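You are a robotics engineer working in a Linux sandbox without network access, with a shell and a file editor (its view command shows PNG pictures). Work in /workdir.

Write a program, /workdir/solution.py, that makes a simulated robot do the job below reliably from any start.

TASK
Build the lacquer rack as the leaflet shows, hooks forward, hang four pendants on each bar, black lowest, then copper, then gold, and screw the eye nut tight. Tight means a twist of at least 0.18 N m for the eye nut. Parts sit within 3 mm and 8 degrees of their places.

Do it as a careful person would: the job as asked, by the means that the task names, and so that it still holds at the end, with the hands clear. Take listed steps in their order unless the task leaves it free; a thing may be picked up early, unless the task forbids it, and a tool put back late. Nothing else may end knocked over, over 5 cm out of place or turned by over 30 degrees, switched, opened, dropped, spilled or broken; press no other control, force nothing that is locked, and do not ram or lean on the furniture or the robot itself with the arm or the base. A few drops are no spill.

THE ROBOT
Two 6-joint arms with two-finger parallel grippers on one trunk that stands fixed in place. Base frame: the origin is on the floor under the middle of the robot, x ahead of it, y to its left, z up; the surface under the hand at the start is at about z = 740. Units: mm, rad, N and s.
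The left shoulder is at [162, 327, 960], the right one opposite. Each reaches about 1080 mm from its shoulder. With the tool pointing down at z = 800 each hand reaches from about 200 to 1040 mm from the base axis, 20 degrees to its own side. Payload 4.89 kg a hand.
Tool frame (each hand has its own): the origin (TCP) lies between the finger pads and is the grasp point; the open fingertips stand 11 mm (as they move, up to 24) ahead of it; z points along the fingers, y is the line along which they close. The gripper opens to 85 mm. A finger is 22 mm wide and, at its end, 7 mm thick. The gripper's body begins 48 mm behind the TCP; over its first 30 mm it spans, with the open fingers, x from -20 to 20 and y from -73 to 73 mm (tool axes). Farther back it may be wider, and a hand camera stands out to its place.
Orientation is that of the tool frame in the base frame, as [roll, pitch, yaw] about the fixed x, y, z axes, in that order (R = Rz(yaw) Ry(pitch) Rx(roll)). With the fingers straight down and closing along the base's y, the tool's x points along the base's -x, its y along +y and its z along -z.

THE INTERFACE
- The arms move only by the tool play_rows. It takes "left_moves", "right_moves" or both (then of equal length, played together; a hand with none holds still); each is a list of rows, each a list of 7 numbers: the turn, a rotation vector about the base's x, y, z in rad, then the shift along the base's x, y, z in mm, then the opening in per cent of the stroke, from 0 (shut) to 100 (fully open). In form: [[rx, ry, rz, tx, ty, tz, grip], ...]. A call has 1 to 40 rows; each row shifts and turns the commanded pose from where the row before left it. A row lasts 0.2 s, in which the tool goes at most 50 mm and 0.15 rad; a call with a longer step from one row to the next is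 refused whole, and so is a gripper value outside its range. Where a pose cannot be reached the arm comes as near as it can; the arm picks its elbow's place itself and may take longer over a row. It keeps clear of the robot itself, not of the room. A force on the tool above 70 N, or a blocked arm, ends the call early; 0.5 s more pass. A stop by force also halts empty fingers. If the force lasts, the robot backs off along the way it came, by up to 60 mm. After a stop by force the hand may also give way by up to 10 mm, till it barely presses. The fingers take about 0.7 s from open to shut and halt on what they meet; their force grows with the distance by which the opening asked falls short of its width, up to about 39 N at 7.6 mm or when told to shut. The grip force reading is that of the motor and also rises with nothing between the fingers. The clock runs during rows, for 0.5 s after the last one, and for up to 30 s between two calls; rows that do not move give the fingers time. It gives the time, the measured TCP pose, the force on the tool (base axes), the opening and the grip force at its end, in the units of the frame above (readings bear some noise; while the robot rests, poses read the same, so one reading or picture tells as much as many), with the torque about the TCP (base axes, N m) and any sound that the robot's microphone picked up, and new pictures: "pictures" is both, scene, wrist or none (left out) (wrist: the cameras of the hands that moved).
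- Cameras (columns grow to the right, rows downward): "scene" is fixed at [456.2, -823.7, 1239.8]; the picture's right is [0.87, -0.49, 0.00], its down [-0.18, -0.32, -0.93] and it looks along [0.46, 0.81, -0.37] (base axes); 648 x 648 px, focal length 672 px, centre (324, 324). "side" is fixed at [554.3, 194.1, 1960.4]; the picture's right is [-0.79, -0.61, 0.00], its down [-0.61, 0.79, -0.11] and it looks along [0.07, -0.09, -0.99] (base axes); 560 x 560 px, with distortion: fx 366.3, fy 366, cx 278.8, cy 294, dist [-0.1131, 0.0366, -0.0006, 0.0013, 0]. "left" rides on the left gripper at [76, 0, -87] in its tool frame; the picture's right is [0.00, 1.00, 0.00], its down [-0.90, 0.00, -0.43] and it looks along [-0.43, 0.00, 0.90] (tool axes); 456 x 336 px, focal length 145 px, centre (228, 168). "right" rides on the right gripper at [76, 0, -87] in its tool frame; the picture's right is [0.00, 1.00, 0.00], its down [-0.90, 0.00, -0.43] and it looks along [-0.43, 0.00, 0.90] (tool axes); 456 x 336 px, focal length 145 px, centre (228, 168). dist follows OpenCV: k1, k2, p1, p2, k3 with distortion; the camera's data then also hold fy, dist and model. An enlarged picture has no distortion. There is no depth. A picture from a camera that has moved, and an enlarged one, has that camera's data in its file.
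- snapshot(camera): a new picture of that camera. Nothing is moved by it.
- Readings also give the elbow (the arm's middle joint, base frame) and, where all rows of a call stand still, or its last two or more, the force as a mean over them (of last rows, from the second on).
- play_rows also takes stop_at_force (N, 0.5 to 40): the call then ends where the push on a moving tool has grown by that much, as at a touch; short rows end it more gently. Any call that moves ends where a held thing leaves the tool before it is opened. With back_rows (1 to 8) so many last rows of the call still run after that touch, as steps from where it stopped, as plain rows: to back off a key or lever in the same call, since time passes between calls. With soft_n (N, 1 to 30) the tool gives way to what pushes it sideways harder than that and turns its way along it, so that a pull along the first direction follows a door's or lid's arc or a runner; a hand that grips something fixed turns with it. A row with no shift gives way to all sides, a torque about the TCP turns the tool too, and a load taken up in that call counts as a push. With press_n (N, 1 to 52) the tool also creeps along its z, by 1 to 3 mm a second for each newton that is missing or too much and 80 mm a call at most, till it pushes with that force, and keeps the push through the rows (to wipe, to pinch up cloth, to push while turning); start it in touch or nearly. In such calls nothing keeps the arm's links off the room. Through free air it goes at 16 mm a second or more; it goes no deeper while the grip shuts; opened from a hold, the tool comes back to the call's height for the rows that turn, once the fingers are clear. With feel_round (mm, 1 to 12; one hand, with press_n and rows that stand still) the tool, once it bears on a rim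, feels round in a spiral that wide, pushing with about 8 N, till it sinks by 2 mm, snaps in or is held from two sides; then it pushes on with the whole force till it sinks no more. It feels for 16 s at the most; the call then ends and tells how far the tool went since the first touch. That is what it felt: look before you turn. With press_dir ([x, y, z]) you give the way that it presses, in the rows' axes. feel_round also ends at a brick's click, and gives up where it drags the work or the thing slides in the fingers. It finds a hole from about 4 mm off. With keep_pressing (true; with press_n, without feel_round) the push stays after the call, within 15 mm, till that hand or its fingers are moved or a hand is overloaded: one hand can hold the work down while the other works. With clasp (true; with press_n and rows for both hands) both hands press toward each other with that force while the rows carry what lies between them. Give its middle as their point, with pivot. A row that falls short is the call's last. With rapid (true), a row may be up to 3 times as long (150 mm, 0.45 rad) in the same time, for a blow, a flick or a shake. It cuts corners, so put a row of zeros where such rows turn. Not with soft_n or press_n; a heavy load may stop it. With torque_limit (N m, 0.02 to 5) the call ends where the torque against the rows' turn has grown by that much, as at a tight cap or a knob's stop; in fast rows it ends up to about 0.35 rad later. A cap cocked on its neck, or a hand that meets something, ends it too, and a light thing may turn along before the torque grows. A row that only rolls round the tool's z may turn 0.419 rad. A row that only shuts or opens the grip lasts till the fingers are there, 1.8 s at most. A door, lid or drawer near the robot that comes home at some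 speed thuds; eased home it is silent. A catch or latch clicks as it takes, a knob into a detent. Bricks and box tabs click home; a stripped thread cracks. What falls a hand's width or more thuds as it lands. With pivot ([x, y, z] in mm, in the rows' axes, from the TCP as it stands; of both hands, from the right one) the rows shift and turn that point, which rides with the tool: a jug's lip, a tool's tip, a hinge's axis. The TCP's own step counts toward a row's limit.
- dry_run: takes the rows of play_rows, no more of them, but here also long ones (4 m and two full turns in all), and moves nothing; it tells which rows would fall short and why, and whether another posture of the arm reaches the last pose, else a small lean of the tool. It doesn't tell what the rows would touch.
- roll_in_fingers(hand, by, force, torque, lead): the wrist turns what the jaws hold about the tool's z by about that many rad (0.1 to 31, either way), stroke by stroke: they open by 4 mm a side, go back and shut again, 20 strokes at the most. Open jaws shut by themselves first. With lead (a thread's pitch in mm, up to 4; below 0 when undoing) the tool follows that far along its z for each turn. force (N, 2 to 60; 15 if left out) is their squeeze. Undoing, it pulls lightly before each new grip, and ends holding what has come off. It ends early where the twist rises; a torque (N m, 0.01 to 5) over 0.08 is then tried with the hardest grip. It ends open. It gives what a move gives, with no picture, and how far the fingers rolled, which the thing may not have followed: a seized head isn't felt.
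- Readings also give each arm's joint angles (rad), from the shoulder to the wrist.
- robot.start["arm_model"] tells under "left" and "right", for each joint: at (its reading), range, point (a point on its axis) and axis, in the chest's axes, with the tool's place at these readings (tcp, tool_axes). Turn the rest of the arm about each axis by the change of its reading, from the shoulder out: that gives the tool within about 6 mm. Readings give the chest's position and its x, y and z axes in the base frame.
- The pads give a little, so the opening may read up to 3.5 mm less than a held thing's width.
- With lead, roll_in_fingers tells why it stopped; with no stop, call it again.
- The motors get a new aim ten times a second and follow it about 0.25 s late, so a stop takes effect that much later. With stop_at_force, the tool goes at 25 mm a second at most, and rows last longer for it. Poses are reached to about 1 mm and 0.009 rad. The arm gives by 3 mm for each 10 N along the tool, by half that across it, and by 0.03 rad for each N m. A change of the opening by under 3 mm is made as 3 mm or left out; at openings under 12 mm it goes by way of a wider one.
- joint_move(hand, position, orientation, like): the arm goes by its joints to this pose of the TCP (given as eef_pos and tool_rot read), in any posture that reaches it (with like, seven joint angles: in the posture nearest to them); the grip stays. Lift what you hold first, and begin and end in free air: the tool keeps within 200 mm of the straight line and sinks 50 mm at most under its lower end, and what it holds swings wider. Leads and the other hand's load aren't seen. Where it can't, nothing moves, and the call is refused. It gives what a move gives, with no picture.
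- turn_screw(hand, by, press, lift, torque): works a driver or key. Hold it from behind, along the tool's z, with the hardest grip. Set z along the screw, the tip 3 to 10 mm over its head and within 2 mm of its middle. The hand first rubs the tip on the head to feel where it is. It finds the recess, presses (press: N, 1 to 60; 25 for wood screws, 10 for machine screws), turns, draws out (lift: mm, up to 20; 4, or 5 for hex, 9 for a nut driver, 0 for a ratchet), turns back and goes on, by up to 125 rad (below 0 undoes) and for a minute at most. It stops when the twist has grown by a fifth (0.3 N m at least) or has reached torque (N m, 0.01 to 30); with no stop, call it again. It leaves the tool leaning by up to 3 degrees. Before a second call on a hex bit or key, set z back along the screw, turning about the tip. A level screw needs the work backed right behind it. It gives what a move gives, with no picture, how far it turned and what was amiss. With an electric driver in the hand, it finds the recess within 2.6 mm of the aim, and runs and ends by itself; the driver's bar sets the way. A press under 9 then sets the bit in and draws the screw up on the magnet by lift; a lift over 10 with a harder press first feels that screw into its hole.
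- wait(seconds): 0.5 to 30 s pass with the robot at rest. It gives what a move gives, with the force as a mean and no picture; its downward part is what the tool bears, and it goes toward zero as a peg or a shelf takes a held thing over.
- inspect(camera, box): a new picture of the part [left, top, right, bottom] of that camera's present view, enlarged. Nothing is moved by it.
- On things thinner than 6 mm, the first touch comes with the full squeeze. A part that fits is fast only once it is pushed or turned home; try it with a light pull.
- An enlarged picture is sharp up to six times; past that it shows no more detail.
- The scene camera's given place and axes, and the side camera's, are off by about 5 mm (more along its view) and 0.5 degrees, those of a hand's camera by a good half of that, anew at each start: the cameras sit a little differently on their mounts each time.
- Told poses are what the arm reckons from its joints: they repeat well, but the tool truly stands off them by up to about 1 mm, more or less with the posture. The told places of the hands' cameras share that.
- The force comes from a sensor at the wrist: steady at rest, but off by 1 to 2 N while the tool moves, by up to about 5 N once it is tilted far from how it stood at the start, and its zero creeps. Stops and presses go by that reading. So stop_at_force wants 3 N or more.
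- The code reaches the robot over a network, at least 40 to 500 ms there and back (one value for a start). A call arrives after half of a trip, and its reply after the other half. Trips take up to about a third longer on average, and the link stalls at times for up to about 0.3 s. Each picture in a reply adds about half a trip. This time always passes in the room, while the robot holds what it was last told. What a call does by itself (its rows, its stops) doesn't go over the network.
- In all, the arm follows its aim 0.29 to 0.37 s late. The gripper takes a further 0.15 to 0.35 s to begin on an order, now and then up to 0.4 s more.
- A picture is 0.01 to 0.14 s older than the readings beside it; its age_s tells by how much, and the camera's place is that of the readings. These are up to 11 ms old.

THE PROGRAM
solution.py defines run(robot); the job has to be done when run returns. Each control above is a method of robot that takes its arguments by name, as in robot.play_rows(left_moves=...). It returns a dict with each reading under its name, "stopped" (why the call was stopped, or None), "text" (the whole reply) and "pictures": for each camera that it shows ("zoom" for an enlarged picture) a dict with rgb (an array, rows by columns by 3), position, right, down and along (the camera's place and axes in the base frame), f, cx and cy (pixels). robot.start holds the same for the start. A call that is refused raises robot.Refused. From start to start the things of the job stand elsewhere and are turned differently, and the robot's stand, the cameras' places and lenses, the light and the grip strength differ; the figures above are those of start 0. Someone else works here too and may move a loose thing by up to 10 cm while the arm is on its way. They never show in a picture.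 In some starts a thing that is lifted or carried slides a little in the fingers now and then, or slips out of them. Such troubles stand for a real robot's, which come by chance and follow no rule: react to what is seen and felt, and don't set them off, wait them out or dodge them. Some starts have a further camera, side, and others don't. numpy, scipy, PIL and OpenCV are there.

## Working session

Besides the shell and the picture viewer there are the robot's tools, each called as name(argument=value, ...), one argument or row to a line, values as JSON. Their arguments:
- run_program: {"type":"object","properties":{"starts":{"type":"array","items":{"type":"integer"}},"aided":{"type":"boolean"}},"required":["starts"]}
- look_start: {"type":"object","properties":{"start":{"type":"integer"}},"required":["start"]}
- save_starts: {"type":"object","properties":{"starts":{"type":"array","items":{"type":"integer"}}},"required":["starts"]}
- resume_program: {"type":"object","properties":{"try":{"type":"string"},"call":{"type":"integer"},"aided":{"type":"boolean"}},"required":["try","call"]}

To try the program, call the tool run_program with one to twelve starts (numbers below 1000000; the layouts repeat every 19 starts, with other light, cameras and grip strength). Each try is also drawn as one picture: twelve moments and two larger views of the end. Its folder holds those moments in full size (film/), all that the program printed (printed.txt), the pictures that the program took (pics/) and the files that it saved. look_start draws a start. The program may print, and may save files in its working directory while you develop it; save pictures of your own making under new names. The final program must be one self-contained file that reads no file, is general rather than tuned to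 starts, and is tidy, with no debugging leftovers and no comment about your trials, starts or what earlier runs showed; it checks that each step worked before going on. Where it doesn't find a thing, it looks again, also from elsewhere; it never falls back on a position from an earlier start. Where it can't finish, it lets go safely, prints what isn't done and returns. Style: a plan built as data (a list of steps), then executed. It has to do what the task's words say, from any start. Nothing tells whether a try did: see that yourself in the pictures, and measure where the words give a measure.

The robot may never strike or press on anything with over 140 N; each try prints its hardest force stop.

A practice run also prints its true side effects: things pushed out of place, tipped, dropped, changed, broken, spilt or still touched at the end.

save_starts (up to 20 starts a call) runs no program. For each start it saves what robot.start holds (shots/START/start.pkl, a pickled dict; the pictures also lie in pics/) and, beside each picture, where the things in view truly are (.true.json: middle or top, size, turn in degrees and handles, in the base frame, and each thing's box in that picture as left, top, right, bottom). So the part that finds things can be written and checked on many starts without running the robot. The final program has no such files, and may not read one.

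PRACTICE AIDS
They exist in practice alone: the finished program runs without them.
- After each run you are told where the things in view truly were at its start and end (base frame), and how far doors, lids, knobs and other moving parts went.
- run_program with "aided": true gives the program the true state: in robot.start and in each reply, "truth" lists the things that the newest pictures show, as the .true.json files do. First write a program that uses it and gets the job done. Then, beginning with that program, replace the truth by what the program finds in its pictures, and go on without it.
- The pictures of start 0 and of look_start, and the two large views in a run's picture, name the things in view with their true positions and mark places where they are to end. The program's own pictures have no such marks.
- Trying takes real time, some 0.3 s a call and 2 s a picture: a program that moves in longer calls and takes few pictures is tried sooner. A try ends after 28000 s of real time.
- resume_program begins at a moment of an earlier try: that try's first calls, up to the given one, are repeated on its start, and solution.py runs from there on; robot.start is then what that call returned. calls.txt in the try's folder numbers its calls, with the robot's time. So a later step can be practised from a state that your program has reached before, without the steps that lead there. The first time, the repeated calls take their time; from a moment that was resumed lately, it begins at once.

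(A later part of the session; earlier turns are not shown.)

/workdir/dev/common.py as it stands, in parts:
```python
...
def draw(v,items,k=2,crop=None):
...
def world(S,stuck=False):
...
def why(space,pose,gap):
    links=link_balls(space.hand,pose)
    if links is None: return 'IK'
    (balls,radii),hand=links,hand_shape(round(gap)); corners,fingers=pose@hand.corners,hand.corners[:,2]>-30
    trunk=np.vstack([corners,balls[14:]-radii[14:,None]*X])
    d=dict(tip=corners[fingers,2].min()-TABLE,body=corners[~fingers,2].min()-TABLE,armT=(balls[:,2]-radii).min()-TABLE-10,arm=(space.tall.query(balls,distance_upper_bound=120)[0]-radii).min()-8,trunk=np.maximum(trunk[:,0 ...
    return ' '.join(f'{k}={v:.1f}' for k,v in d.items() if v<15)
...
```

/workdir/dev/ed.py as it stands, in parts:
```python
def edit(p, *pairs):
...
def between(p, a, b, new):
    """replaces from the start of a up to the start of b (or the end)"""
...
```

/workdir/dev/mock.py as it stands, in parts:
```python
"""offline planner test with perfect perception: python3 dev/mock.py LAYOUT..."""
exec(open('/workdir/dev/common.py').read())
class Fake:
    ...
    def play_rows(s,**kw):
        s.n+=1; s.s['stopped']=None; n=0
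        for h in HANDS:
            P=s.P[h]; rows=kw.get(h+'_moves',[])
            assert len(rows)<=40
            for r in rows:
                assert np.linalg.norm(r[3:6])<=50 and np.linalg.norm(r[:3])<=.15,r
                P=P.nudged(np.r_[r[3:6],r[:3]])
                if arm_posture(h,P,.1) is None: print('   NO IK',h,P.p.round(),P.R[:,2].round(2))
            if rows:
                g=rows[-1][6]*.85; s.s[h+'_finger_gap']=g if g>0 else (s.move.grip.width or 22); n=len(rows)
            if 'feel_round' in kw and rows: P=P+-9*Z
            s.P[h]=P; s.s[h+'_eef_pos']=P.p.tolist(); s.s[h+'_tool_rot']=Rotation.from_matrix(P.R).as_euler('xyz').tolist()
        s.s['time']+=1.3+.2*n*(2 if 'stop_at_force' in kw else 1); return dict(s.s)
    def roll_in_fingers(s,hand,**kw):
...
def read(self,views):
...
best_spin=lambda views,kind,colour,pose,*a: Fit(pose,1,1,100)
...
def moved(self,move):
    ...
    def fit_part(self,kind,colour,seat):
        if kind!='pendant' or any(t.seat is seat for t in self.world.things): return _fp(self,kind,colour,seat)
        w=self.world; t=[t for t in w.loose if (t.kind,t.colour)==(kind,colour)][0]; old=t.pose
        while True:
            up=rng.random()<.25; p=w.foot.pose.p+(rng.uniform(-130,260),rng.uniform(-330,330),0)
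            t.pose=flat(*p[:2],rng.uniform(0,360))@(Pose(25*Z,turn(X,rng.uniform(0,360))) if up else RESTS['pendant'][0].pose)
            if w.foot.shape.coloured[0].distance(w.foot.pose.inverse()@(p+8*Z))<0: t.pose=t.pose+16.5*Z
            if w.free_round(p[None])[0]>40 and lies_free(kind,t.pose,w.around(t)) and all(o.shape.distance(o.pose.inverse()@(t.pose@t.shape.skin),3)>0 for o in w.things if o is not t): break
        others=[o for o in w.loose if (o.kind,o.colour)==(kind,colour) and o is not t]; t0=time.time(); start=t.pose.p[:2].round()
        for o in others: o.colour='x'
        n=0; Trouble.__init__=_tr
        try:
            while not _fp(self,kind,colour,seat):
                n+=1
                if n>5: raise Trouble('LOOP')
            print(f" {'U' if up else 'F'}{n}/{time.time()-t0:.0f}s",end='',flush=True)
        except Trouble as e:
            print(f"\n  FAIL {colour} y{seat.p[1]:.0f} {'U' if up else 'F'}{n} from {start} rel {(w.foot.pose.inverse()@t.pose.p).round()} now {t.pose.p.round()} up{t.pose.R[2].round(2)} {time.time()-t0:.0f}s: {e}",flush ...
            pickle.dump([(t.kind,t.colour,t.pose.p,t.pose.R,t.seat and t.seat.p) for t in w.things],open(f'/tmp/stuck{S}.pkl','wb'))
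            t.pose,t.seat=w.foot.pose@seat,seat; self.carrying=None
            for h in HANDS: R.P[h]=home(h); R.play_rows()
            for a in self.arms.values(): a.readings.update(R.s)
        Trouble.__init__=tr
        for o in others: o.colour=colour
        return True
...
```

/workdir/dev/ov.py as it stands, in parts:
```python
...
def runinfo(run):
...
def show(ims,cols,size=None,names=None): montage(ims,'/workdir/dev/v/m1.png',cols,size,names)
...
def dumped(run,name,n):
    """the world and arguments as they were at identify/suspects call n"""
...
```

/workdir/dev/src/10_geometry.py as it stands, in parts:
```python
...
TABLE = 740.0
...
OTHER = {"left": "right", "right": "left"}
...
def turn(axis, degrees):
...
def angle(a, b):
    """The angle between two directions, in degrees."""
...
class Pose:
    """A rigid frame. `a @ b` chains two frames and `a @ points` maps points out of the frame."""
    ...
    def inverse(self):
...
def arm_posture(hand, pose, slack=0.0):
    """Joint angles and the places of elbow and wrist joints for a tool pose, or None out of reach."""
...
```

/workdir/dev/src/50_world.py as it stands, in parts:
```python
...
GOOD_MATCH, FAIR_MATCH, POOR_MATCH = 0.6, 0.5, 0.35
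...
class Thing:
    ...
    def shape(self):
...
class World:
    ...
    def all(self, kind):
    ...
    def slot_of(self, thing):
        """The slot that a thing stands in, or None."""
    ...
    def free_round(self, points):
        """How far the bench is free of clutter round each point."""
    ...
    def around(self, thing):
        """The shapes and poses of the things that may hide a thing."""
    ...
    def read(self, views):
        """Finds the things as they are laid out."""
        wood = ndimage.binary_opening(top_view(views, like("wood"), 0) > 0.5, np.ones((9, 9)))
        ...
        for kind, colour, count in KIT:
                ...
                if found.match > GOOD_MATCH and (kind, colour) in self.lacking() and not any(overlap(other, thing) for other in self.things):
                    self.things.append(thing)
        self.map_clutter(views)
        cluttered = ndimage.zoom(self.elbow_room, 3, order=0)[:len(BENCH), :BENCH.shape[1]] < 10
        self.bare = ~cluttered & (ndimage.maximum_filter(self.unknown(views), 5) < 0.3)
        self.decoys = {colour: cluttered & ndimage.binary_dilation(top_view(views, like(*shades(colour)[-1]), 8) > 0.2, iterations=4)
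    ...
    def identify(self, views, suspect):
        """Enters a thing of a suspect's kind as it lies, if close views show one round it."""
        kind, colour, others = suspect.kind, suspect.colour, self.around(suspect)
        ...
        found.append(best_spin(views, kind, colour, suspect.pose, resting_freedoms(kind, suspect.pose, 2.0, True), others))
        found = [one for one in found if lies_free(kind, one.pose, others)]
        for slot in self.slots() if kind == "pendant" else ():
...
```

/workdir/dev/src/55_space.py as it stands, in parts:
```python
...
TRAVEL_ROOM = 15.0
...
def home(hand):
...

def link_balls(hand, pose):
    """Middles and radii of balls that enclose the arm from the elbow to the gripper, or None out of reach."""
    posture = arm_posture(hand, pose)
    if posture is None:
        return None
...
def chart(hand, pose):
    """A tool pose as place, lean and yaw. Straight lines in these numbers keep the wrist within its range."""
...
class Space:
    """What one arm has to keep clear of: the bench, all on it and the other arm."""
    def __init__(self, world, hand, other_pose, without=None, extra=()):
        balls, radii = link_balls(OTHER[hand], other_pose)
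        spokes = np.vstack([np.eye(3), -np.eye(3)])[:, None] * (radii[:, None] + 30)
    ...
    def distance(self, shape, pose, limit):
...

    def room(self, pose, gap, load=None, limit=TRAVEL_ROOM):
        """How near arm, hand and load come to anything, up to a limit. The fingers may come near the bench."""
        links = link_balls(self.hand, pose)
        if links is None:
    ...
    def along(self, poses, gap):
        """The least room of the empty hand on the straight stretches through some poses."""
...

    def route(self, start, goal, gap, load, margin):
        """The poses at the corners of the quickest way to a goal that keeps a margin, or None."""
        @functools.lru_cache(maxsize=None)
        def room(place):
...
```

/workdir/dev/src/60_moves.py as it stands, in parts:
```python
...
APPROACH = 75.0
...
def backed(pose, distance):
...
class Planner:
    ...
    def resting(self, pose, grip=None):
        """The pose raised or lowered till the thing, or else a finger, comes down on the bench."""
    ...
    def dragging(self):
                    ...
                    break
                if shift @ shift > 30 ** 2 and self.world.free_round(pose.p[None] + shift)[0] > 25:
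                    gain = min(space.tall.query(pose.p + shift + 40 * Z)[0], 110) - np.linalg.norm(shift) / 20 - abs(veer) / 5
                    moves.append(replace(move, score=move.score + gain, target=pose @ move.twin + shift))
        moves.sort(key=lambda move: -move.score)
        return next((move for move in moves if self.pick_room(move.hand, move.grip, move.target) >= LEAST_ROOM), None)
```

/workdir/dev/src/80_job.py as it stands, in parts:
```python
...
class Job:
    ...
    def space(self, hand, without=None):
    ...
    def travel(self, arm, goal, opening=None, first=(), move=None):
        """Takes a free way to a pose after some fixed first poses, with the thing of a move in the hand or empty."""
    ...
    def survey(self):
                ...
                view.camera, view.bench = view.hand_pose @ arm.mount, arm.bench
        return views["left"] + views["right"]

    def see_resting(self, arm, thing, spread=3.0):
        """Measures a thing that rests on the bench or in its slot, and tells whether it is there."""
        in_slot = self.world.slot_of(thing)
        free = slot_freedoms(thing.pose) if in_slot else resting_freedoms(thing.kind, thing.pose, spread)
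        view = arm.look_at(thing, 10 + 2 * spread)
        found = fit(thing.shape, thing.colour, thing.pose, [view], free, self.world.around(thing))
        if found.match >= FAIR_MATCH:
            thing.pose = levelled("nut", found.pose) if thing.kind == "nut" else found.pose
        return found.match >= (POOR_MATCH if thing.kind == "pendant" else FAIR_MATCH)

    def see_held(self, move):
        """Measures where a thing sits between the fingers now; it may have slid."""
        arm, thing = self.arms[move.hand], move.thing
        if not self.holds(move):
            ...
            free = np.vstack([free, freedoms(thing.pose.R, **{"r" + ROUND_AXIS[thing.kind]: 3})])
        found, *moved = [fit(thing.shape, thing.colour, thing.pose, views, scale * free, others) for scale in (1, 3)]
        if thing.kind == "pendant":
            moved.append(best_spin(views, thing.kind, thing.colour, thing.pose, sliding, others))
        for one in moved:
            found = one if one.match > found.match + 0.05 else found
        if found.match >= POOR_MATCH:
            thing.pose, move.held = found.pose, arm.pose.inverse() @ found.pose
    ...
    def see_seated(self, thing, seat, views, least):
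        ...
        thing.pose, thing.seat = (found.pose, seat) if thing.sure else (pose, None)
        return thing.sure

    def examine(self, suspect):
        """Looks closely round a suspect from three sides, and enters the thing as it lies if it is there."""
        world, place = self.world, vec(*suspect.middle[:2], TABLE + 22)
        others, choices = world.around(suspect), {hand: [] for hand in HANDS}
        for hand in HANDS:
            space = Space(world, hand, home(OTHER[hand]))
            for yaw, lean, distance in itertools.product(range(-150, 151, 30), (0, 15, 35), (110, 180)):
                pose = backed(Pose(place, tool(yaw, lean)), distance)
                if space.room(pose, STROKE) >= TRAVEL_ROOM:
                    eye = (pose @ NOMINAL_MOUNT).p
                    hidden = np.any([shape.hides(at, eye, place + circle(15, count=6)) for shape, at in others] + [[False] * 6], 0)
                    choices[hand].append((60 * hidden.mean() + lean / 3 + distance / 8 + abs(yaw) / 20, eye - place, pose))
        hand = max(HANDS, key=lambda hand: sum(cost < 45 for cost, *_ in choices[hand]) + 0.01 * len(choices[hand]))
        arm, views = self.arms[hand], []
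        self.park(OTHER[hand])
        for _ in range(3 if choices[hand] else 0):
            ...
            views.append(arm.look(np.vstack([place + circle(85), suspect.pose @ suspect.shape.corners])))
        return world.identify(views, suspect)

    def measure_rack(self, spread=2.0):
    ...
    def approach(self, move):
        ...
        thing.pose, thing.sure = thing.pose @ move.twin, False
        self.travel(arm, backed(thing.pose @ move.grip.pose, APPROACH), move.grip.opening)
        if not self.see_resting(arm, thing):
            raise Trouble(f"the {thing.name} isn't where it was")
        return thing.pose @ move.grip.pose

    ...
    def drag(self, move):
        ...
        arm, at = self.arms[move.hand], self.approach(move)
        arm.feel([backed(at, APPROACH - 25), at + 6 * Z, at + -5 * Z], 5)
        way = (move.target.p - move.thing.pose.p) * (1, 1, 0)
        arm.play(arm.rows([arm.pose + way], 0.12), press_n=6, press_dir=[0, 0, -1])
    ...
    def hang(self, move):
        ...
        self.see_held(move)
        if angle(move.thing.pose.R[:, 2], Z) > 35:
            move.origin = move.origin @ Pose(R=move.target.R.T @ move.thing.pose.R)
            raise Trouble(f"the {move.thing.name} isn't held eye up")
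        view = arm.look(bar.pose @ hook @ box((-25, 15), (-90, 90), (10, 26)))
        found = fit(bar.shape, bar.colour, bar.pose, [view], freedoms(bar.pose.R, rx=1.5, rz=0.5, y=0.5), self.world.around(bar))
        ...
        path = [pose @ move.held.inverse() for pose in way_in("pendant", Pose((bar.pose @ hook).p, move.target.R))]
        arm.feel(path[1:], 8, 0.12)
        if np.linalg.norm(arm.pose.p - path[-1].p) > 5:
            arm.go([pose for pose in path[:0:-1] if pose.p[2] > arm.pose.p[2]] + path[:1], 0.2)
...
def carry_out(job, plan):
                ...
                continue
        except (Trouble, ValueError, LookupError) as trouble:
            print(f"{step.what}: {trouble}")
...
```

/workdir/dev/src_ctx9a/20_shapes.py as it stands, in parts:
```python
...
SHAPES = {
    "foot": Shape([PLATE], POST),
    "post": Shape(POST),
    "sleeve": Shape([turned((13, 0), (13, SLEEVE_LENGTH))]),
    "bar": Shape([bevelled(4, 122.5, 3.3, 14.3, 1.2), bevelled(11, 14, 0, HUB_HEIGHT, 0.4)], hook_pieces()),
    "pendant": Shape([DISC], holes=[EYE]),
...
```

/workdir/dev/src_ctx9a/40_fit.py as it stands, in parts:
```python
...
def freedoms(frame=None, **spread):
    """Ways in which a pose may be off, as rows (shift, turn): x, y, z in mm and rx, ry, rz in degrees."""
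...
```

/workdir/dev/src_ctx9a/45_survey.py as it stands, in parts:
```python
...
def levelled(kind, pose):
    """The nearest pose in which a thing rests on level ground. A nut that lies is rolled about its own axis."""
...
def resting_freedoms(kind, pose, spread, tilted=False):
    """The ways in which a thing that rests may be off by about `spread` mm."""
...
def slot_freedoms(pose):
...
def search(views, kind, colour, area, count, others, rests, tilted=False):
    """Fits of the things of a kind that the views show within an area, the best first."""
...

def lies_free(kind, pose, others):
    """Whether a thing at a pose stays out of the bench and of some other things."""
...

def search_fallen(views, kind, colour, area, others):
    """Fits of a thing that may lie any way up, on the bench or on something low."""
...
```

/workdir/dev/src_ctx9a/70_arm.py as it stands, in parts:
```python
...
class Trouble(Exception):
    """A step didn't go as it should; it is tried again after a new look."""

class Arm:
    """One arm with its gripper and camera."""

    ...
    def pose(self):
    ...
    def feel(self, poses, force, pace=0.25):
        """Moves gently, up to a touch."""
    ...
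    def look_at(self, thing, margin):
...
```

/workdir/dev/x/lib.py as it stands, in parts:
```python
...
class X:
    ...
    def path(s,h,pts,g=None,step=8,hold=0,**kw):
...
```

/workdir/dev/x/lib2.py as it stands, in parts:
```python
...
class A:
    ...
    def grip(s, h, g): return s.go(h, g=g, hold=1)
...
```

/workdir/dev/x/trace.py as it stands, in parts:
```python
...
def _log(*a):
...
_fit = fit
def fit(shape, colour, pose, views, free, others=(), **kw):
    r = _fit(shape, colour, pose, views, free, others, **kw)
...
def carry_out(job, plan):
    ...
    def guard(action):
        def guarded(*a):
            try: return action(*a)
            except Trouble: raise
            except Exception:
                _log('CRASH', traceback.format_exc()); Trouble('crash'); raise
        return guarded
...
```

View /workdir/dev/v/m1.png

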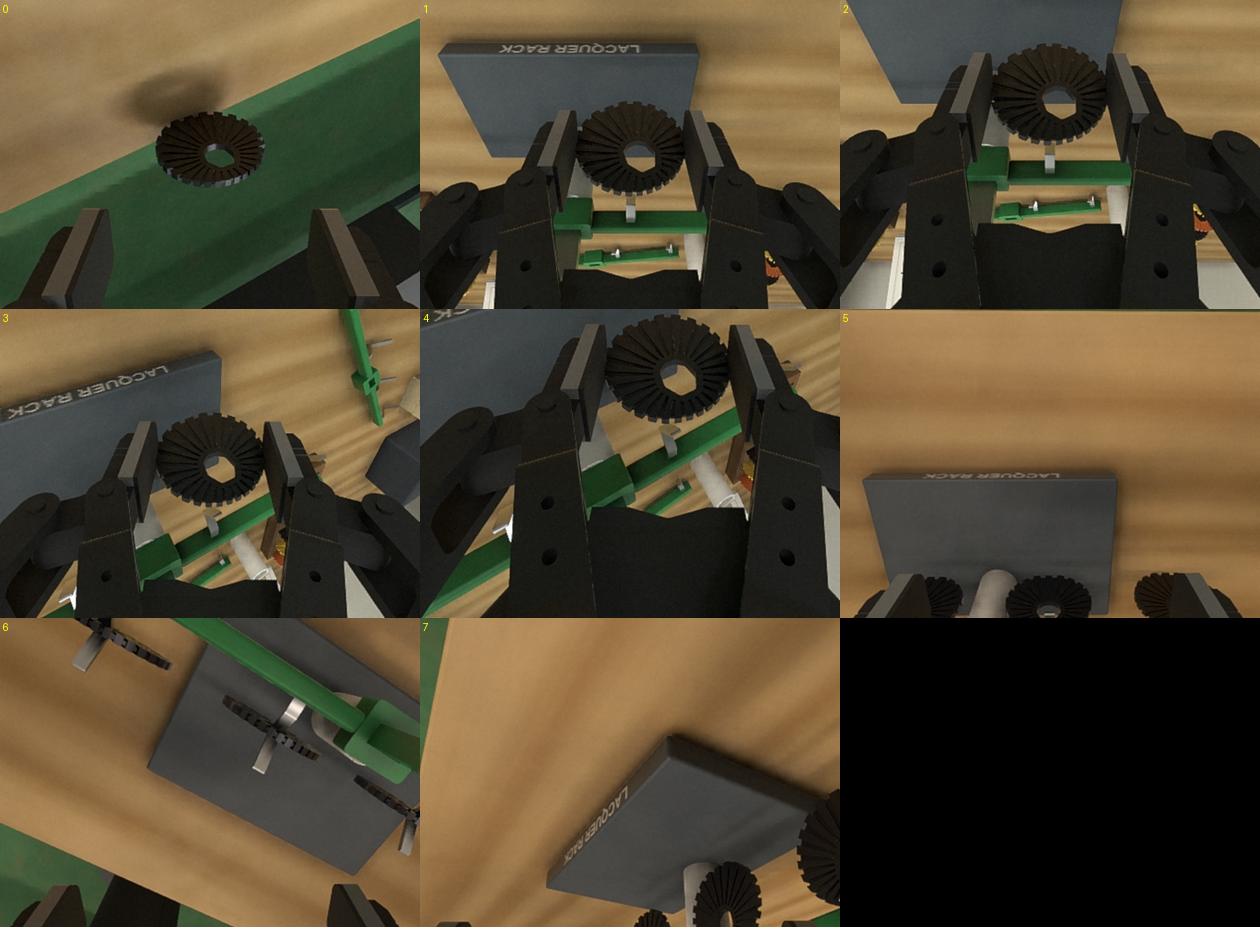

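```bash
cd /workdir; export OMP_NUM_THREADS=1 OPENBLAS_NUM_THREADS=1; grep -E "^\[(218|224|229|234) " runs/024_start5/trace.txt | grep best_spin | cut -c1-200; cat > /tmp/t2.py <<'E'
exec(open('/workdir/dev/ov.py').read())
V=runinfo('024_start5'); ims=[]
for c,p in ((224,(446.3,66.6,815.6)),(229,(447.0,66.3,817.2)),(234,(447.4,67.1,817.7))):
    v=V[c]; pose=Pose(p,turn(Z,180)); free=np.vstack([freedoms(v.hand_pose.R,x=2,z=2,ry=3),freedoms(pose.R,rx=8)])
    F=[fit(SHAPES['pendant'],'black',pose@Pose(R=turn(X,s)),[v],free) for s in range(-60,61,15)]
    print(c,v.hand_pose.p,np.degrees(chart('right',v.hand_pose)[3:]).round(),[(round(f.match,2),round(np.degrees(np.arctan2(f.pose.R[1,2],f.pose.R[2,2])))) for f in F])
    f=max(F,key=lambda f:f.match); print(f.pose.p,f.pose.R[:,2]); ims.append(draw(v,[(SHAPES['pendant'],f.pose)],3,420))
for c in sorted(V):
    if 212<c<=220: ims.append(draw(V[c],[(SHAPES['pendant'],Pose((356,-391.8,764.3),turn(Z,-9.6)@turn(X,27)))],3,420))
show(ims,4,320)
E
python3 /tmp/t2.py
```

```text
[218 682s] best_spin m0.64/0.51 n427 at (355.6,-391.6,763.8) up(-0.00,0.46,0.89)
[224 715s] best_spin m0.66/0.66 n224 at (446.2,66.6,816.0) up(-0.06,0.48,0.88)
[229 732s] best_spin m0.68/0.67 n221 at (447.0,66.3,817.2) up(-0.03,-0.01,1.00)
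[234 742s] best_spin m0.65/0.64 n221 at (447.4,67.1,817.7) up(-0.00,0.00,1.00)
224 [436.9  66.5 831.3] [  0. -15.   0.] [(np.float64(0.59), -62), (np.float64(0.59), -45), (np.float64(0.58), -27), (np.float64(0.57), -10), (np.float64(0.58), 8), (np.float64(0.69), 27), (np.float64(0.67), 29), (np.float64(0.68), 30), (np.float64(0.58), 62)]
[445.66  66.59 816.37] [-0.07  0.46  0.89]
229 [438.5  58.8 830.9] [ 28. -12.  -3.] [(np.float64(0.59), -56), (np.float64(0.59), -52), (np.float64(0.6), -35), (np.float64(0.69), -2), (np.float64(0.68), 0), (np.float64(0.6), 17), (np.float64(0.58), 35), (np.float64(0.56), 38), (np.float64(0.57), 55)]
[447.07  66.36 817.1 ] [-0.03 -0.03  1.  ]
234 [439.5  59.4 831.7] [ 28. -10.  -2.] [(np.float64(0.58), -54), (np.float64(0.58), -38), (np.float64(0.56), -35), (np.float64(0.59), -15), (np.float64(0.65), 0), (np.float64(0.58), 18), (np.float64(0.57), 36), (np.float64(0.56), 53), (np.float64(0.55), 55)]
[447.39  67.06 817.78] [0. 0. 1.]
```

View /workdir/dev/v/m1.png

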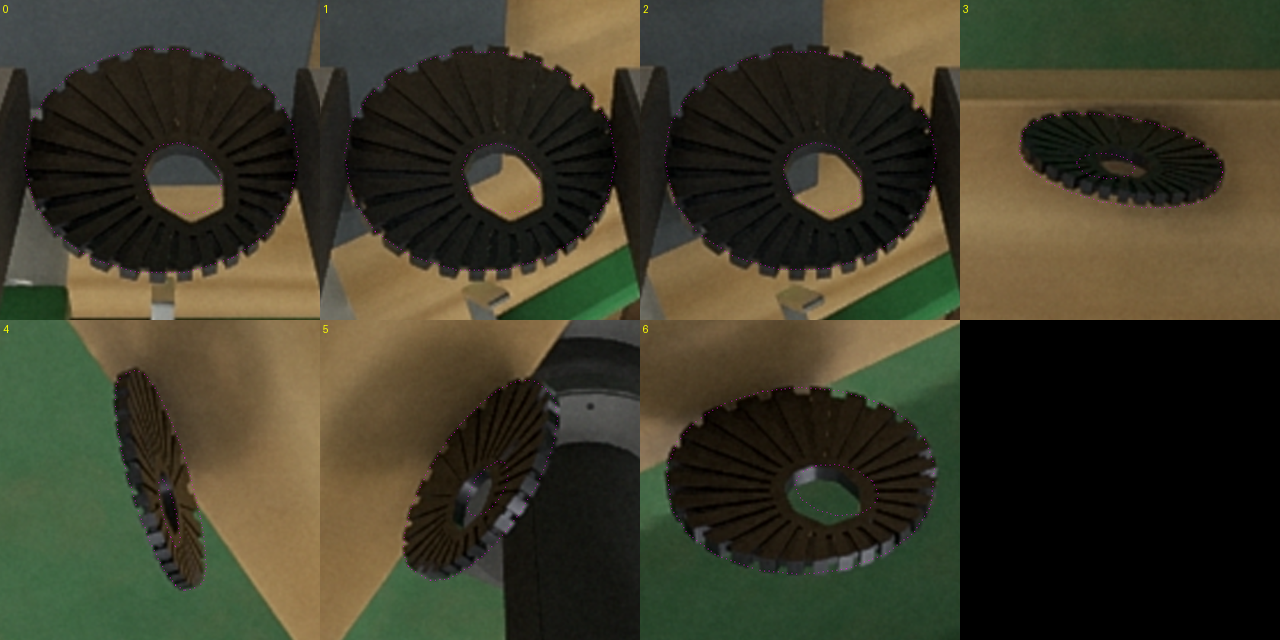

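```bash
cd /workdir; export OMP_NUM_THREADS=1 OPENBLAS_NUM_THREADS=1; cat > /tmp/t2.py <<'E'
exec(open('/workdir/dev/ov.py').read())
V=runinfo('024_start5'); w,a=dumped('024_start5','identify',174)
P=V[174].hand_pose; print(V[174].name,chart('left',P)[:3],np.degrees(chart('left',P)[3:]),arm_posture('left',P),arm_posture('left',P,.3)[0])
sp=Space(w,'left',home('right')); print(why(sp,P,85)); print(sp.route(P,home('left'),85,None,15),sp.route(P,home('left'),85,None,5))
E
python3 /tmp/t2.py; grep -h -B3 -E "\]   -> [a-z]" runs/02[1-4]_*/trace.txt | grep -E "best_spin|search_fallen" | grep -oE "m0\.[0-9]+/0\.[0-9]+ n[0-9]+" | wc -l; python3 - <<'E'
import glob,re
for f in sorted(glob.glob('/workdir/runs/02[2-4]_*/trace.txt')):
    L=open(f).read().split('\n'); out=[]
    for i,l in enumerate(L):
        m=re.search(r'  -> (black|copper|gold|sleeve|bar)\w* ?p?\((\d+),(-?\d+),(\d+)\)',l)
        if m:
            j=i-1; F=[]
            while 'EXAMINE' not in L[j]:
                F+=re.findall(r'm(0\.\d+)/(0\.\d+) n(\d+)',L[j]); j-=1
            s=re.search(r'\((\d+),(-?\d+),',L[j]); d=((int(s[1])-int(m[2]))**2+(int(s[2])-int(m[3]))**2)**.5
            if F: b=max(F); out.append(f"{m[1][:2]}{b[0][1:]}/{b[1][1:]}n{b[2]}d{d:.0f}")
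    if out: print(f.split('/')[-2][1:].replace('_start','_'),' '.join(out))
E
```

```text
left [822.7  16.7 872.1] [  0.29   0.1  150.21] None [0.33 1.04 0.69 1.72 1.58 2.95]
IK
None None
554
22_10 bl.86/.81n463d2 bl.57/.56n59d115
22_12 co.64/.50n415d97 co.63/.31n497d0 co.63/.32n499d0 co.63/.32n500d0
22_15 bl.68/.61n421d8 bl.88/.85n498d8
22_3 bl.89/.86n498d1 bl.64/.58n71d103
22_4 go.65/.58n434d1 go.56/.36n505d3 go.56/.35n501d0 go.57/.35n501d0 go.57/.34n501d0
22_5 co.72/.54n501d1 co.72/.54n502d1 co.69/.52n502d1 co.71/.56n501d0
22_6 ba.96/.77n738d1 go.74/.64n506d1 go.72/.62n514d24 go.77/.64n503d1
22_9 co.77/.63n503d1 co.73/.62n502d1 co.73/.61n502d0 co.73/.60n504d0
23_21 ba.95/.75n748d1
23_23 ba.93/.71n747d1
23_26 ba.96/.78n729d1 bl.70/.64n291d1
23_27 sl.79/.56n356d0
24_1 bl.70/.66n399d0 bl.87/.80n501d2
24_13 ba.97/.77n750d1 ba.95/.74n749d1 bl.70/.66n409d5 bl.88/.85n501d4
24_16 bl.86/.84n499d1 bl.63/.59n404d1 bl.87/.84n501d2
24_17 bl.67/.63n432d17 bl.87/.84n502d2 bl.59/.55n310d0
24_18 bl.66/.64n461d7 bl.89/.84n498d2 bl.90/.86n498d1
24_5 ba.97/.78n735d4 ba.96/.77n760d1 bl.64/.51n427d1 bl.53/.49n166d110 bl.67/.63n393d1 bl.88/.83n504d1 bl.68/.53n89d112 bl.62/.61n112d120 bl.63/.61n51d118
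24_7 bl.86/.84n478d1 bl.78/.65n500d2
24_8 ba.95/.76n739d1 bl.60/.56n459d16 bl.90/.86n491d4 bl.89/.86n491d1 bl.87/.77n498d1
```

```bash
cd /workdir; export OMP_NUM_THREADS=1 OPENBLAS_NUM_THREADS=1; python3 - <<'E'
exec(open('/workdir/dev/ed.py').read())
between('45_survey.py','def lies_free','def search_fallen','''def can_lie(kind, pose, others):
    """Whether a thing at a pose touches the bench or one of some other things, and stays out of them all."""
    skin = pose @ SHAPES[kind].skin
    return -4 < min([skin[:, 2].min() - TABLE] + [shape.distance(place.inverse() @ skin, 6.0) for shape, place in others]) < 6


''')
edit('45_survey.py',('if lies_free(kind','if can_lie(kind'))
edit('50_world.py',('if lies_free(kind','if can_lie(kind'),
('''"""Enters a thing of a suspect's kind as it lies, if close views show one round it."""''','''"""A thing of a suspect's kind as it lies, if close views show one round it."""'''),
('''                self.things.append(thing)
                return True
        return False
''','''                return thing
        return None
'''))
edit('/workdir/dev/mock.py',('lies_free(kind,t.pose,w.around(t)) and ',''))
edit('55_space.py',
('def link_balls(hand, pose):','def link_balls(hand, pose, slack):'),
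('posture = arm_posture(hand, pose)\n    if posture is None','posture = arm_posture(hand, pose, slack)\n    if posture is None'),
('link_balls(OTHER[hand], other_pose)','link_balls(OTHER[hand], other_pose, 1.0)'),
('def room(self, pose, gap, load=None, limit=TRAVEL_ROOM):','def room(self, pose, gap, load=None, limit=TRAVEL_ROOM, slack=0.0):'),
('link_balls(self.hand, pose)','link_balls(self.hand, pose, slack)'),
('gap, load, margin)\n\n        def passable','gap, load, margin, slack=0.04)\n\n        def passable'))
edit('/workdir/dev/common.py',('link_balls(space.hand,pose)','link_balls(space.hand,pose,0)'))
between('60_moves.py','                if shift @ shift > 30','        moves.sort(','''                end = self.resting(pose @ move.twin + shift)
                is_free = self.world.free_round(end.p[None])[0] > 25 and space.distance(self.thing.shape, end, 5.0) >= 5
                if is_free and np.linalg.norm(shift) > 30:
                    gain = min(space.tall.query(end.p + 40 * Z)[0], 110) - np.linalg.norm(shift) / 20 - abs(veer) / 5
                    moves.append(replace(move, score=move.score + gain, target=end))
''')
edit('70_arm.py',('''class Arm:
''','''class Replan(Exception):
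    """A thing lies otherwise than was thought; the step is planned anew."""


class Arm:
'''))
between('80_job.py','    def see_resting','    def see_held','''    def see_resting(self, arm, thing, spread=3.0):
        """Measures a thing that rests on the bench or in its slot, and tells whether it is there."""
        in_slot, others = self.world.slot_of(thing), self.world.around(thing)
        free = slot_freedoms(thing.pose) if in_slot else resting_freedoms(thing.kind, thing.pose, spread)
        views = [arm.look_at(thing, 10 + 2 * spread)]
        found = fit(thing.shape, thing.colour, thing.pose, views, free, others)
        if thing.kind == "pendant" and not in_slot:
            found = clearly_best(found, best_spin(views, thing.kind, thing.colour, found.pose, free / 2, others))
        if found.match >= FAIR_MATCH:
            thing.pose = levelled("nut", found.pose) if thing.kind == "nut" else found.pose
        return found.match >= (POOR_MATCH if thing.kind == "pendant" else FAIR_MATCH)

''')
edit('80_job.py',
('''        found, *moved = [fit(thing.shape, thing.colour, thing.pose, views, scale * free, others) for scale in (1, 3)]
        if thing.kind == "pendant":
            moved.append(best_spin(views, thing.kind, thing.colour, thing.pose, sliding, others))
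        for one in moved:
            found = one if one.match > found.match + 0.05 else found
''','''        found = clearly_best(*(fit(thing.shape, thing.colour, thing.pose, views, scale * free, others) for scale in (1, 3)))
        if thing.kind == "pendant":
            found = clearly_best(found, best_spin(views, thing.kind, thing.colour, found.pose, sliding, others))
'''),
('''    def examine(self, suspect):
        """Looks closely round a suspect from three sides, and enters the thing as it lies if it is there."""
''','''    def examine(self, suspect):
        """Enters a thing as it lies, if one is seen at a suspect's place or can be made out from there."""
        for _ in range(3):
            thing = self.world.identify(self.view_round(suspect), suspect)
            if thing is None:
                break
            if np.linalg.norm(thing.middle - suspect.middle) < 35:
                self.world.things.append(thing)
                return True
            suspect = thing
        return False

    def view_round(self, suspect):
        """Close views of a suspect's place from three sides."""
'''),
('''        return world.identify(views, suspect)
''','''        return views
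'''),
('''        self.travel(arm, backed(thing.pose @ move.grip.pose, APPROACH), move.grip.opening)
        if not self.see_resting(arm, thing):
            raise Trouble(f"the {thing.name} isn't where it was")
''','''        planned = thing.pose
        self.travel(arm, backed(planned @ move.grip.pose, APPROACH), move.grip.opening)
        if not self.see_resting(arm, thing):
            raise Trouble(f"the {thing.name} isn't where it was")
        if thing.kind == "pendant" and angle(planned.R[:, 2], thing.pose.R[:, 2]) > 15:
            thing.sure = True
            raise Replan
'''),
('''        if angle(move.thing.pose.R[:, 2], Z) > 35:
            move.origin = move.origin @ Pose(R=move.target.R.T @ move.thing.pose.R)
            raise Trouble(f"the {move.thing.name} isn't held eye up")
''',''),
('''        arm.feel(path[1:], 8, 0.12)
''','''        askew = angle(move.thing.pose.R[:, 2], Z)
        if askew > 35 or askew > 10 and self.space(move.hand, move.thing).along(path, move.grip.width) < 0:
            move.origin = move.origin @ Pose(R=move.target.R.T @ move.thing.pose.R)
            raise Trouble(f"the {move.thing.name} sits askew in the fingers")
        arm.feel(path[askew <= 10:], 8, 0.12)
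'''),
('''        arm.feel([backed(at, APPROACH - 25), at + 6 * Z, at + -5 * Z], 5)
''','''        if not arm.feel([backed(at, APPROACH - 25), at + 6 * Z, at + -12 * Z], 5):
            raise Trouble(f"the fingers don't feel the {move.thing.name}")
'''),
('''        except (Trouble, ValueError''','''        except Replan:
            pass
        except (Trouble, ValueError'''))
edit('40_fit.py',('''def fit(shape''','''def clearly_best(expected, other):
    """The expected fit, unless another is clearly better."""
    return other if other.match > expected.match + 0.05 else expected


def fit(shape'''))
edit('/workdir/dev/x/trace.py',("            except Trouble: raise\n","            except Trouble: raise\n            except Replan: _log('REPLAN'); raise\n"))
edit('/workdir/dev/mock.py',("        s.s['time']+=1.3","        if kw.get('stop_at_force')==5: s.s['stopped']='touch'\n        s.s['time']+=1.3"))
E
for s in 1 7 8 16 13; do echo == $s; bash dev/tf.sh 024_start$s | grep -E "PICK|TROUBLE|  ->|EXAMINE|CRASH" | grep -v "w26 lean40\|w22 lean40\|foot\|,770) [lr][a-z]* w50 lean15" | cut -c1-120 | sed 's/pendant //; s/ up (.*//; s/^\[[0-9]* //' | tr '\n' ';' | cut -c1-2600; echo; done
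```

```text
== 1
32s] PICK bar (645,-157,740) right w22 lean0>0 s12 -> (590,-450,740);105s] PICK bar (985,-119,740) right w5 lean35>-0 s7 -> (860,210,740);130s] PICK sleeve (1002,-386,740) right w26 lean20>0 s10 -> (830,-210,740);150s] PICK nut (1109,-382,757) right w1 lean40>-0 s85 -> (989,-382,757);166s] EXAMINE nut(981,-384,754)up(-0.95,0.00,-0.32);174s]   -> nut(1102,-383,754)up(-0.95,-0.00,-0.32);174s] PICK nut (1109,-382,757) right w1 lean40>-0 s85 -> (989,-382,757);201s] EXAMINE nut(982,-383,754)up(-0.95,0.00,-0.32);209s]   -> nut(1101,-377,754)up(0.95,0.00,-0.32);209s] PICK nut (1108,-373,757) right w1 lean40>-0 s83 -> (973,-373,757);241s] EXAMINE nut(966,-377,754)up(0.95,0.00,-0.32);251s]   -> nut(1102,-380,754)up(0.95,0.00,-0.32);251s] PICK nut (1110,-377,757) right w1 lean40>-0 s81 -> (990,-377,757);278s] EXAMINE nut(982,-380,754)up(0.95,0.00,-0.32);286s]   -> nut(1102,-380,754)up(0.95,0.00,-0.32);286s] PICK nut (1110,-378,757) right w1 lean40>-0 s81 -> (990,-378,757);318s] EXAMINE nut(982,-380,754)up(0.95,0.00,-0.32);326s]   -> nut(1101,-378,754)up(-0.95,-0.00,-0.32);326s] PICK nut (1108,-375,757) right w1 lean40>0 s81 -> (973,-375,757);357s] EXAMINE nut(966,-378,754)up(-0.95,0.00,-0.32);367s]   -> nut(1102,-379,754)up(-0.95,-0.00,-0.32);367s] PICK nut (1109,-377,757) right w1 lean40>0 s81 -> (989,-377,757);394s] EXAMINE nut(982,-379,754)up(-0.95,0.00,-0.32);401s]   -> nut(1102,-380,754)up(-0.95,-0.00,-0.32);401s] PICK nut (1110,-378,757) right w1 lean40>-0 s82 -> (990,-378,757);432s] EXAMINE nut(982,-380,754)up(-0.95,0.00,-0.32);440s]   -> nut(1101,-380,754)up(0.95,0.00,-0.32);440s] PICK nut (1109,-378,757) right w1 lean40>0 s82 -> (989,-378,757);470s] EXAMINE nut(981,-380,754)up(0.95,0.00,-0.32);478s]   -> nut(1101,-378,754)up(-0.95,-0.00,-0.32);478s] PICK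 nut (1108,-375,757) right w1 lean40>0 s81 -> (973,-375,757);511s] EXAMINE nut(966,-378,754)up(-0.95,0.00,-0.32);520s]   -> nut(1102,-380,754)up(0.95,0.00,-0.32);672s] TROUBLE INJECTED drop;728s] EXAMINE black (1128,618,765)up(0.37,0.00,0.93);743s]   -> nothing;743s] EXAMINE black (494,-14,765)up(0.00,0.00,1.00);761s]   -> black (494,-14,765)up(0.00,0.00,-1.00);761s] PICK black (494,-14,765) right w50 lean25>-49 s11 -> (500,90,754);798s] EXAMINE black (500,90,754)up(0.87,0.17,-0.47);819s]   -> black (502,90,742)up(1.00,-0.00,-0.00);819s] PICK black (502,90,742) left w50 lean30>-180 s16 -> (547,-10,800);

== 7
34s] PICK bar (480,-136,740) right w22 lean0>0 s12 -> (440,-390,740);72s] PICK sleeve (563,48,740) left w26 lean0>0 s12 -> (440,150,740);131s] PICK bar (835,-69,740) right w5 lean35>0 s6 -> (320,-30,740);159s] PICK nut (793,-260,756) right wNone lean0>57 s10 -> (680,-150,757);184s] EXAMINE nut(680,-142,754)up(-0.95,0.00,-0.32);201s]   -> nut(682,-140,754)up(0.95,-0.00,-0.32);201s] PICK nut (684,-148,757) left w26 lean43>-74 s11 -> (680,-120,745);251s] EXAMINE nut(680,-122,754)up(-0.22,0.00,0.97);272s]   -> nut(679,-122,749)up(0.00,0.00,1.00);390s] TROUBLE INJECTED drop;448s] EXAMINE black (509,152,742)up(1.00,0.00,0.00);479s]   -> black (510,151,742)up(1.00,0.00,0.00);479s] PICK nut (679,-122,740) right w26 lean0>164 s12 -> (650,-150,740);514s] TROUBLE ROW7 the held thing left the tool;570s] EXAMINE nut(669,-141,748)up(0.00,0.00,1.00);599s]   -> nut(669,-141,749)up(0.00,0.00,1.00);599s] PICK nut (669,-141,740) right w26 lean20>-168 s6 -> (650,-120,740);644s] EXAMINE nut(650,-120,749)up(0.00,0.00,1.00);660s]   -> nut(650,-120,749)up(0.00,-0.00,1.00);756s] PICK black (510,151,742) left w50 lean0>97 s10 -> (470,240,742);783s] PICK black (471,239,742) left w50 lean42>150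 s12 -> (410,270,765);803s] TROUBLE INJECTED drop;863s] EXAMINE black (422,305,742)up(1.00,0.00,0.00);892s]   -> black (424,305,742)up(1.00,-0.00,0.00);892s] PICK black (424,305,742) left w50 lean38>103 s6 -> (440,240,742);931s] PICK black (440,239,742) left w50 lean42>-179 s12 -> (410,270,765);954s] PICK black (412,267,765) left w50 lean15>119 s17 -> (483,-180,800);

== 8
31s] PICK bar (428,1,740) left w22 lean0>0 s12 -> (350,-90,740);104s] PICK bar (795,-4,740) left w5 lean35>-3 s6 -> (710,-30,740);122s] PICK nut (800,-200,757) right wNone lean0>162 s7 -> (770,-120,757);144s] EXAMINE nut(768,-112,754)up(-0.95,0.00,-0.32);162s]   -> nut(772,-116,754)up(-0.95,0.00,-0.32);162s] PICK nut (770,-124,757) right wNone lean0>165 s12 -> (770,-120,757);206s] EXAMINE nut(768,-112,754)up(-0.95,0.00,-0.32);225s]   -> nut(769,-112,754)up(-0.95,0.00,-0.32);225s] PICK nut (771,-119,757) right w26 lean43>-75 s12 -> (770,-90,745);269s] EXAMINE nut(771,-92,754)up(-0.22,0.00,0.97);289s]   -> nut(771,-91,749)up(-0.00,0.00,1.00);356s] TROUBLE the bar isn't where it was;409s] EXAMINE bar(386,-144,749)up(0.00,0.00,1.00);436s]   -> bar(386,-145,749)up(-0.00,-0.00,1.00);527s] TROUBLE INJECTED drop;581s] EXAMINE black (1093,-595,765)up(0.00,0.00,1.00);595s]   -> nothing;595s] EXAMINE black (738,28,742)up(1.00,0.00,0.00);615s]   -> nothing;615s] EXAMINE black (665,-82,742)up(1.00,0.00,0.00);643s]   -> nothing;643s] EXAMINE black (700,-18,742)up(1.00,0.00,0.00);671s]   -> nothing;671s] EXAMINE black (442,-78,770)up(0.00,0.01,1.00);696s]   -> black (438,-63,781)up(0.00,-0.85,0.52);696s] PICK black (438,-63,781) right w50 lean17>-10 s11 -> (350,-90,754);729s] EXAMINE black (350,-90,754)up(0.87,0.38,0.32);749s]   -> black (352,-87,742)up(1.00,-0.00,0.00);749s] PICK nut (771,-91,740) right w26 lean0>88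 s12 -> (860,-300,740);784s] EXAMINE nut(860,-300,749)up(-0.00,0.00,1.00);799s]   -> nut(860,-300,749)up(0.00,0.00,1.00);799s] PICK black (352,-87,742) right w50 lean40>-104 s9 -> (495,-61,800);831s] TROUBLE ROW3 the held thing left the tool;885s] EXAMINE black (343,-88,742)up(1.00,0.00,0.00);912s]   -> black (344,-89,742)up(1.00,-0.00,0.00);912s] PICK black (344,-89,742) right w50 lean40>-101 s9 -> (495,-61,800);973s] TROUBLE INJECTED drop;1026s] EXAMINE black (570,-30,742)up(1.00,0.00,0.00);1058s]   -> black (569,-30,742)up(1.00,0.00,0.00);1058s] PICK black (569,-30,742) left w50 lean20>-163 s6 -> (620,30,742);1111s] PICK black (621,30,742) left w50 lean42>-61 s12 -> (590,60,742);1154s] PICK black (590,60,742) left w50 lean40>-40 s3 -> (518,-132,800);

== 16
43s] PICK bar (491,-64,740) right w22 lean0>0 s12 -> (440,-330,740);122s] PICK bar (886,-20,740) right w5 lean35>-0 s7 -> (680,-30,740);153s] PICK nut (544,-224,756) right wNone lean0>75 s12 -> (500,-240,757);180s] EXAMINE nut(502,-248,754)up(-0.95,0.00,-0.32);199s]   -> nut(506,-247,754)up(0.95,0.00,-0.32);199s] PICK nut (504,-239,757) right w26 lean43>100 s12 -> (500,-240,745);243s] EXAMINE nut(501,-242,754)up(-0.22,0.00,0.97);263s]   -> nut(501,-240,749)up(0.00,0.00,1.00);390s] TROUBLE INJECTED drop;462s] EXAMINE black (553,208,742)up(1.00,0.00,0.00);494s]   -> black (553,207,742)up(1.00,0.00,0.00);494s] PICK nut (501,-240,740) right w26 lean0>173 s12 -> (650,-90,740);538s] EXAMINE nut(650,-90,749)up(-0.00,-0.00,1.00);556s]   -> nut(651,-90,749)up(0.00,0.00,1.00);666s] PICK black (553,207,742) right w50 lean48>-42 s7 -> (500,210,765);694s] PICK black (502,209,765) left w50 lean15>-30 s16 -> (471,-129,800);717s] TROUBLE INJECTED drop;789s] EXAMINE black (418,-125,742)up(1.00,0.00,0.00);818s]   -> black (418,-124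,765)up(0.00,0.02,-1.00);818s] PICK black (418,-124,765) left w50 lean32>55 s10 -> (650,0,754);863s] EXAMINE black (650,0,754)up(0.87,-0.25,-0.43);883s]   -> black (651,2,742)up(1.00,-0.00,0.00);883s] PICK black (651,2,742) left w50 lean42>-90 s12 -> (650,0,765);923s] PICK black (653,2,765) left w50 lean15>-150 s19 -> (472,-129,800);

== 13
29s] PICK bar (570,-183,740) right w22 lean0>0 s12 -> (560,-420,740);59s] TROUBLE ROW8 the held thing left the tool;93s] EXAMINE bar(578,-250,749)up(0.00,0.00,1.00);118s]   -> bar(577,-250,749)up(0.00,-0.00,1.00);118s] PICK bar (577,-250,740) right w22 lean0>137 s12 -> (560,-420,740);153s] PICK sleeve (612,48,740) left w26 lean0>0 s12 -> (590,90,740);207s] PICK nut (706,-220,757) right w26 lean43>101 s4 -> (740,-180,745);236s] EXAMINE nut(741,-178,754)up(-0.22,0.00,0.97);254s]   -> nut(740,-181,749)up(0.00,-0.00,1.00);254s] PICK bar (896,-141,740) right w22 lean0>0 s12 -> (860,-120,740);295s] PICK bar (977,-135,740) right w5 lean35>1 s7 -> (560,-570,740);306s] TROUBLE ROW5 the held thing left the tool;350s] EXAMINE bar(978,-135,749)up(0.00,0.00,1.00);374s]   -> bar(978,-136,749)up(0.00,-0.00,1.00);374s] PICK bar (978,-136,740) right w5 lean35>3 s7 -> (560,-570,740);547s] TROUBLE INJECTED drop;600s] EXAMINE black (1088,660,765)up(0.37,0.00,0.93);613s]   -> nothing;613s] EXAMINE black (495,0,742)up(1.00,0.00,0.00);631s]   -> black (490,2,765)up(-0.00,-0.85,-0.52);631s] PICK black (490,2,765) left w50 lean17>-26 s11 -> (530,120,754);664s] EXAMINE black (530,120,754)up(0.87,-0.38,-0.32);680s]   -> black (532,117,742)up(1.00,0.00,-0.00);680s] PICK black (532,117,742) left w50 lean30>153 s16 -> (545,-11,800);
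```

```bash
cd /workdir; ps aux | grep -E "free|mock" | head; ls dev/src; wc -l dev/src/*; ls runs | tail -20
```

```text
root         6  0.0  0.0      0     0 ?        I<   11:57   0:00 [kworker/R-kvfree_rcu_reclaim]
agent    11124  0.0  0.0   4320  2632 ?        S    21:34   0:00 grep -E free|mock
00_head.py
10_geometry.py
20_shapes.py
30_camera.py
40_fit.py
45_survey.py
50_world.py
55_space.py
60_moves.py
70_arm.py
80_job.py
    16 dev/src/00_head.py
   111 dev/src/10_geometry.py
   168 dev/src/20_shapes.py
   173 dev/src/30_camera.py
   120 dev/src/40_fit.py
   192 dev/src/45_survey.py
   245 dev/src/50_world.py
   152 dev/src/55_space.py
   285 dev/src/60_moves.py
   110 dev/src/70_arm.py
   553 dev/src/80_job.py
  2125 total
022_start4
022_start5
022_start6
022_start9
023_start21
023_start22
023_start23
023_start25
023_start26
023_start27
023_start28
023_start31
024_start1
024_start13
024_start16
024_start17
024_start18
024_start5
024_start7
024_start8
```

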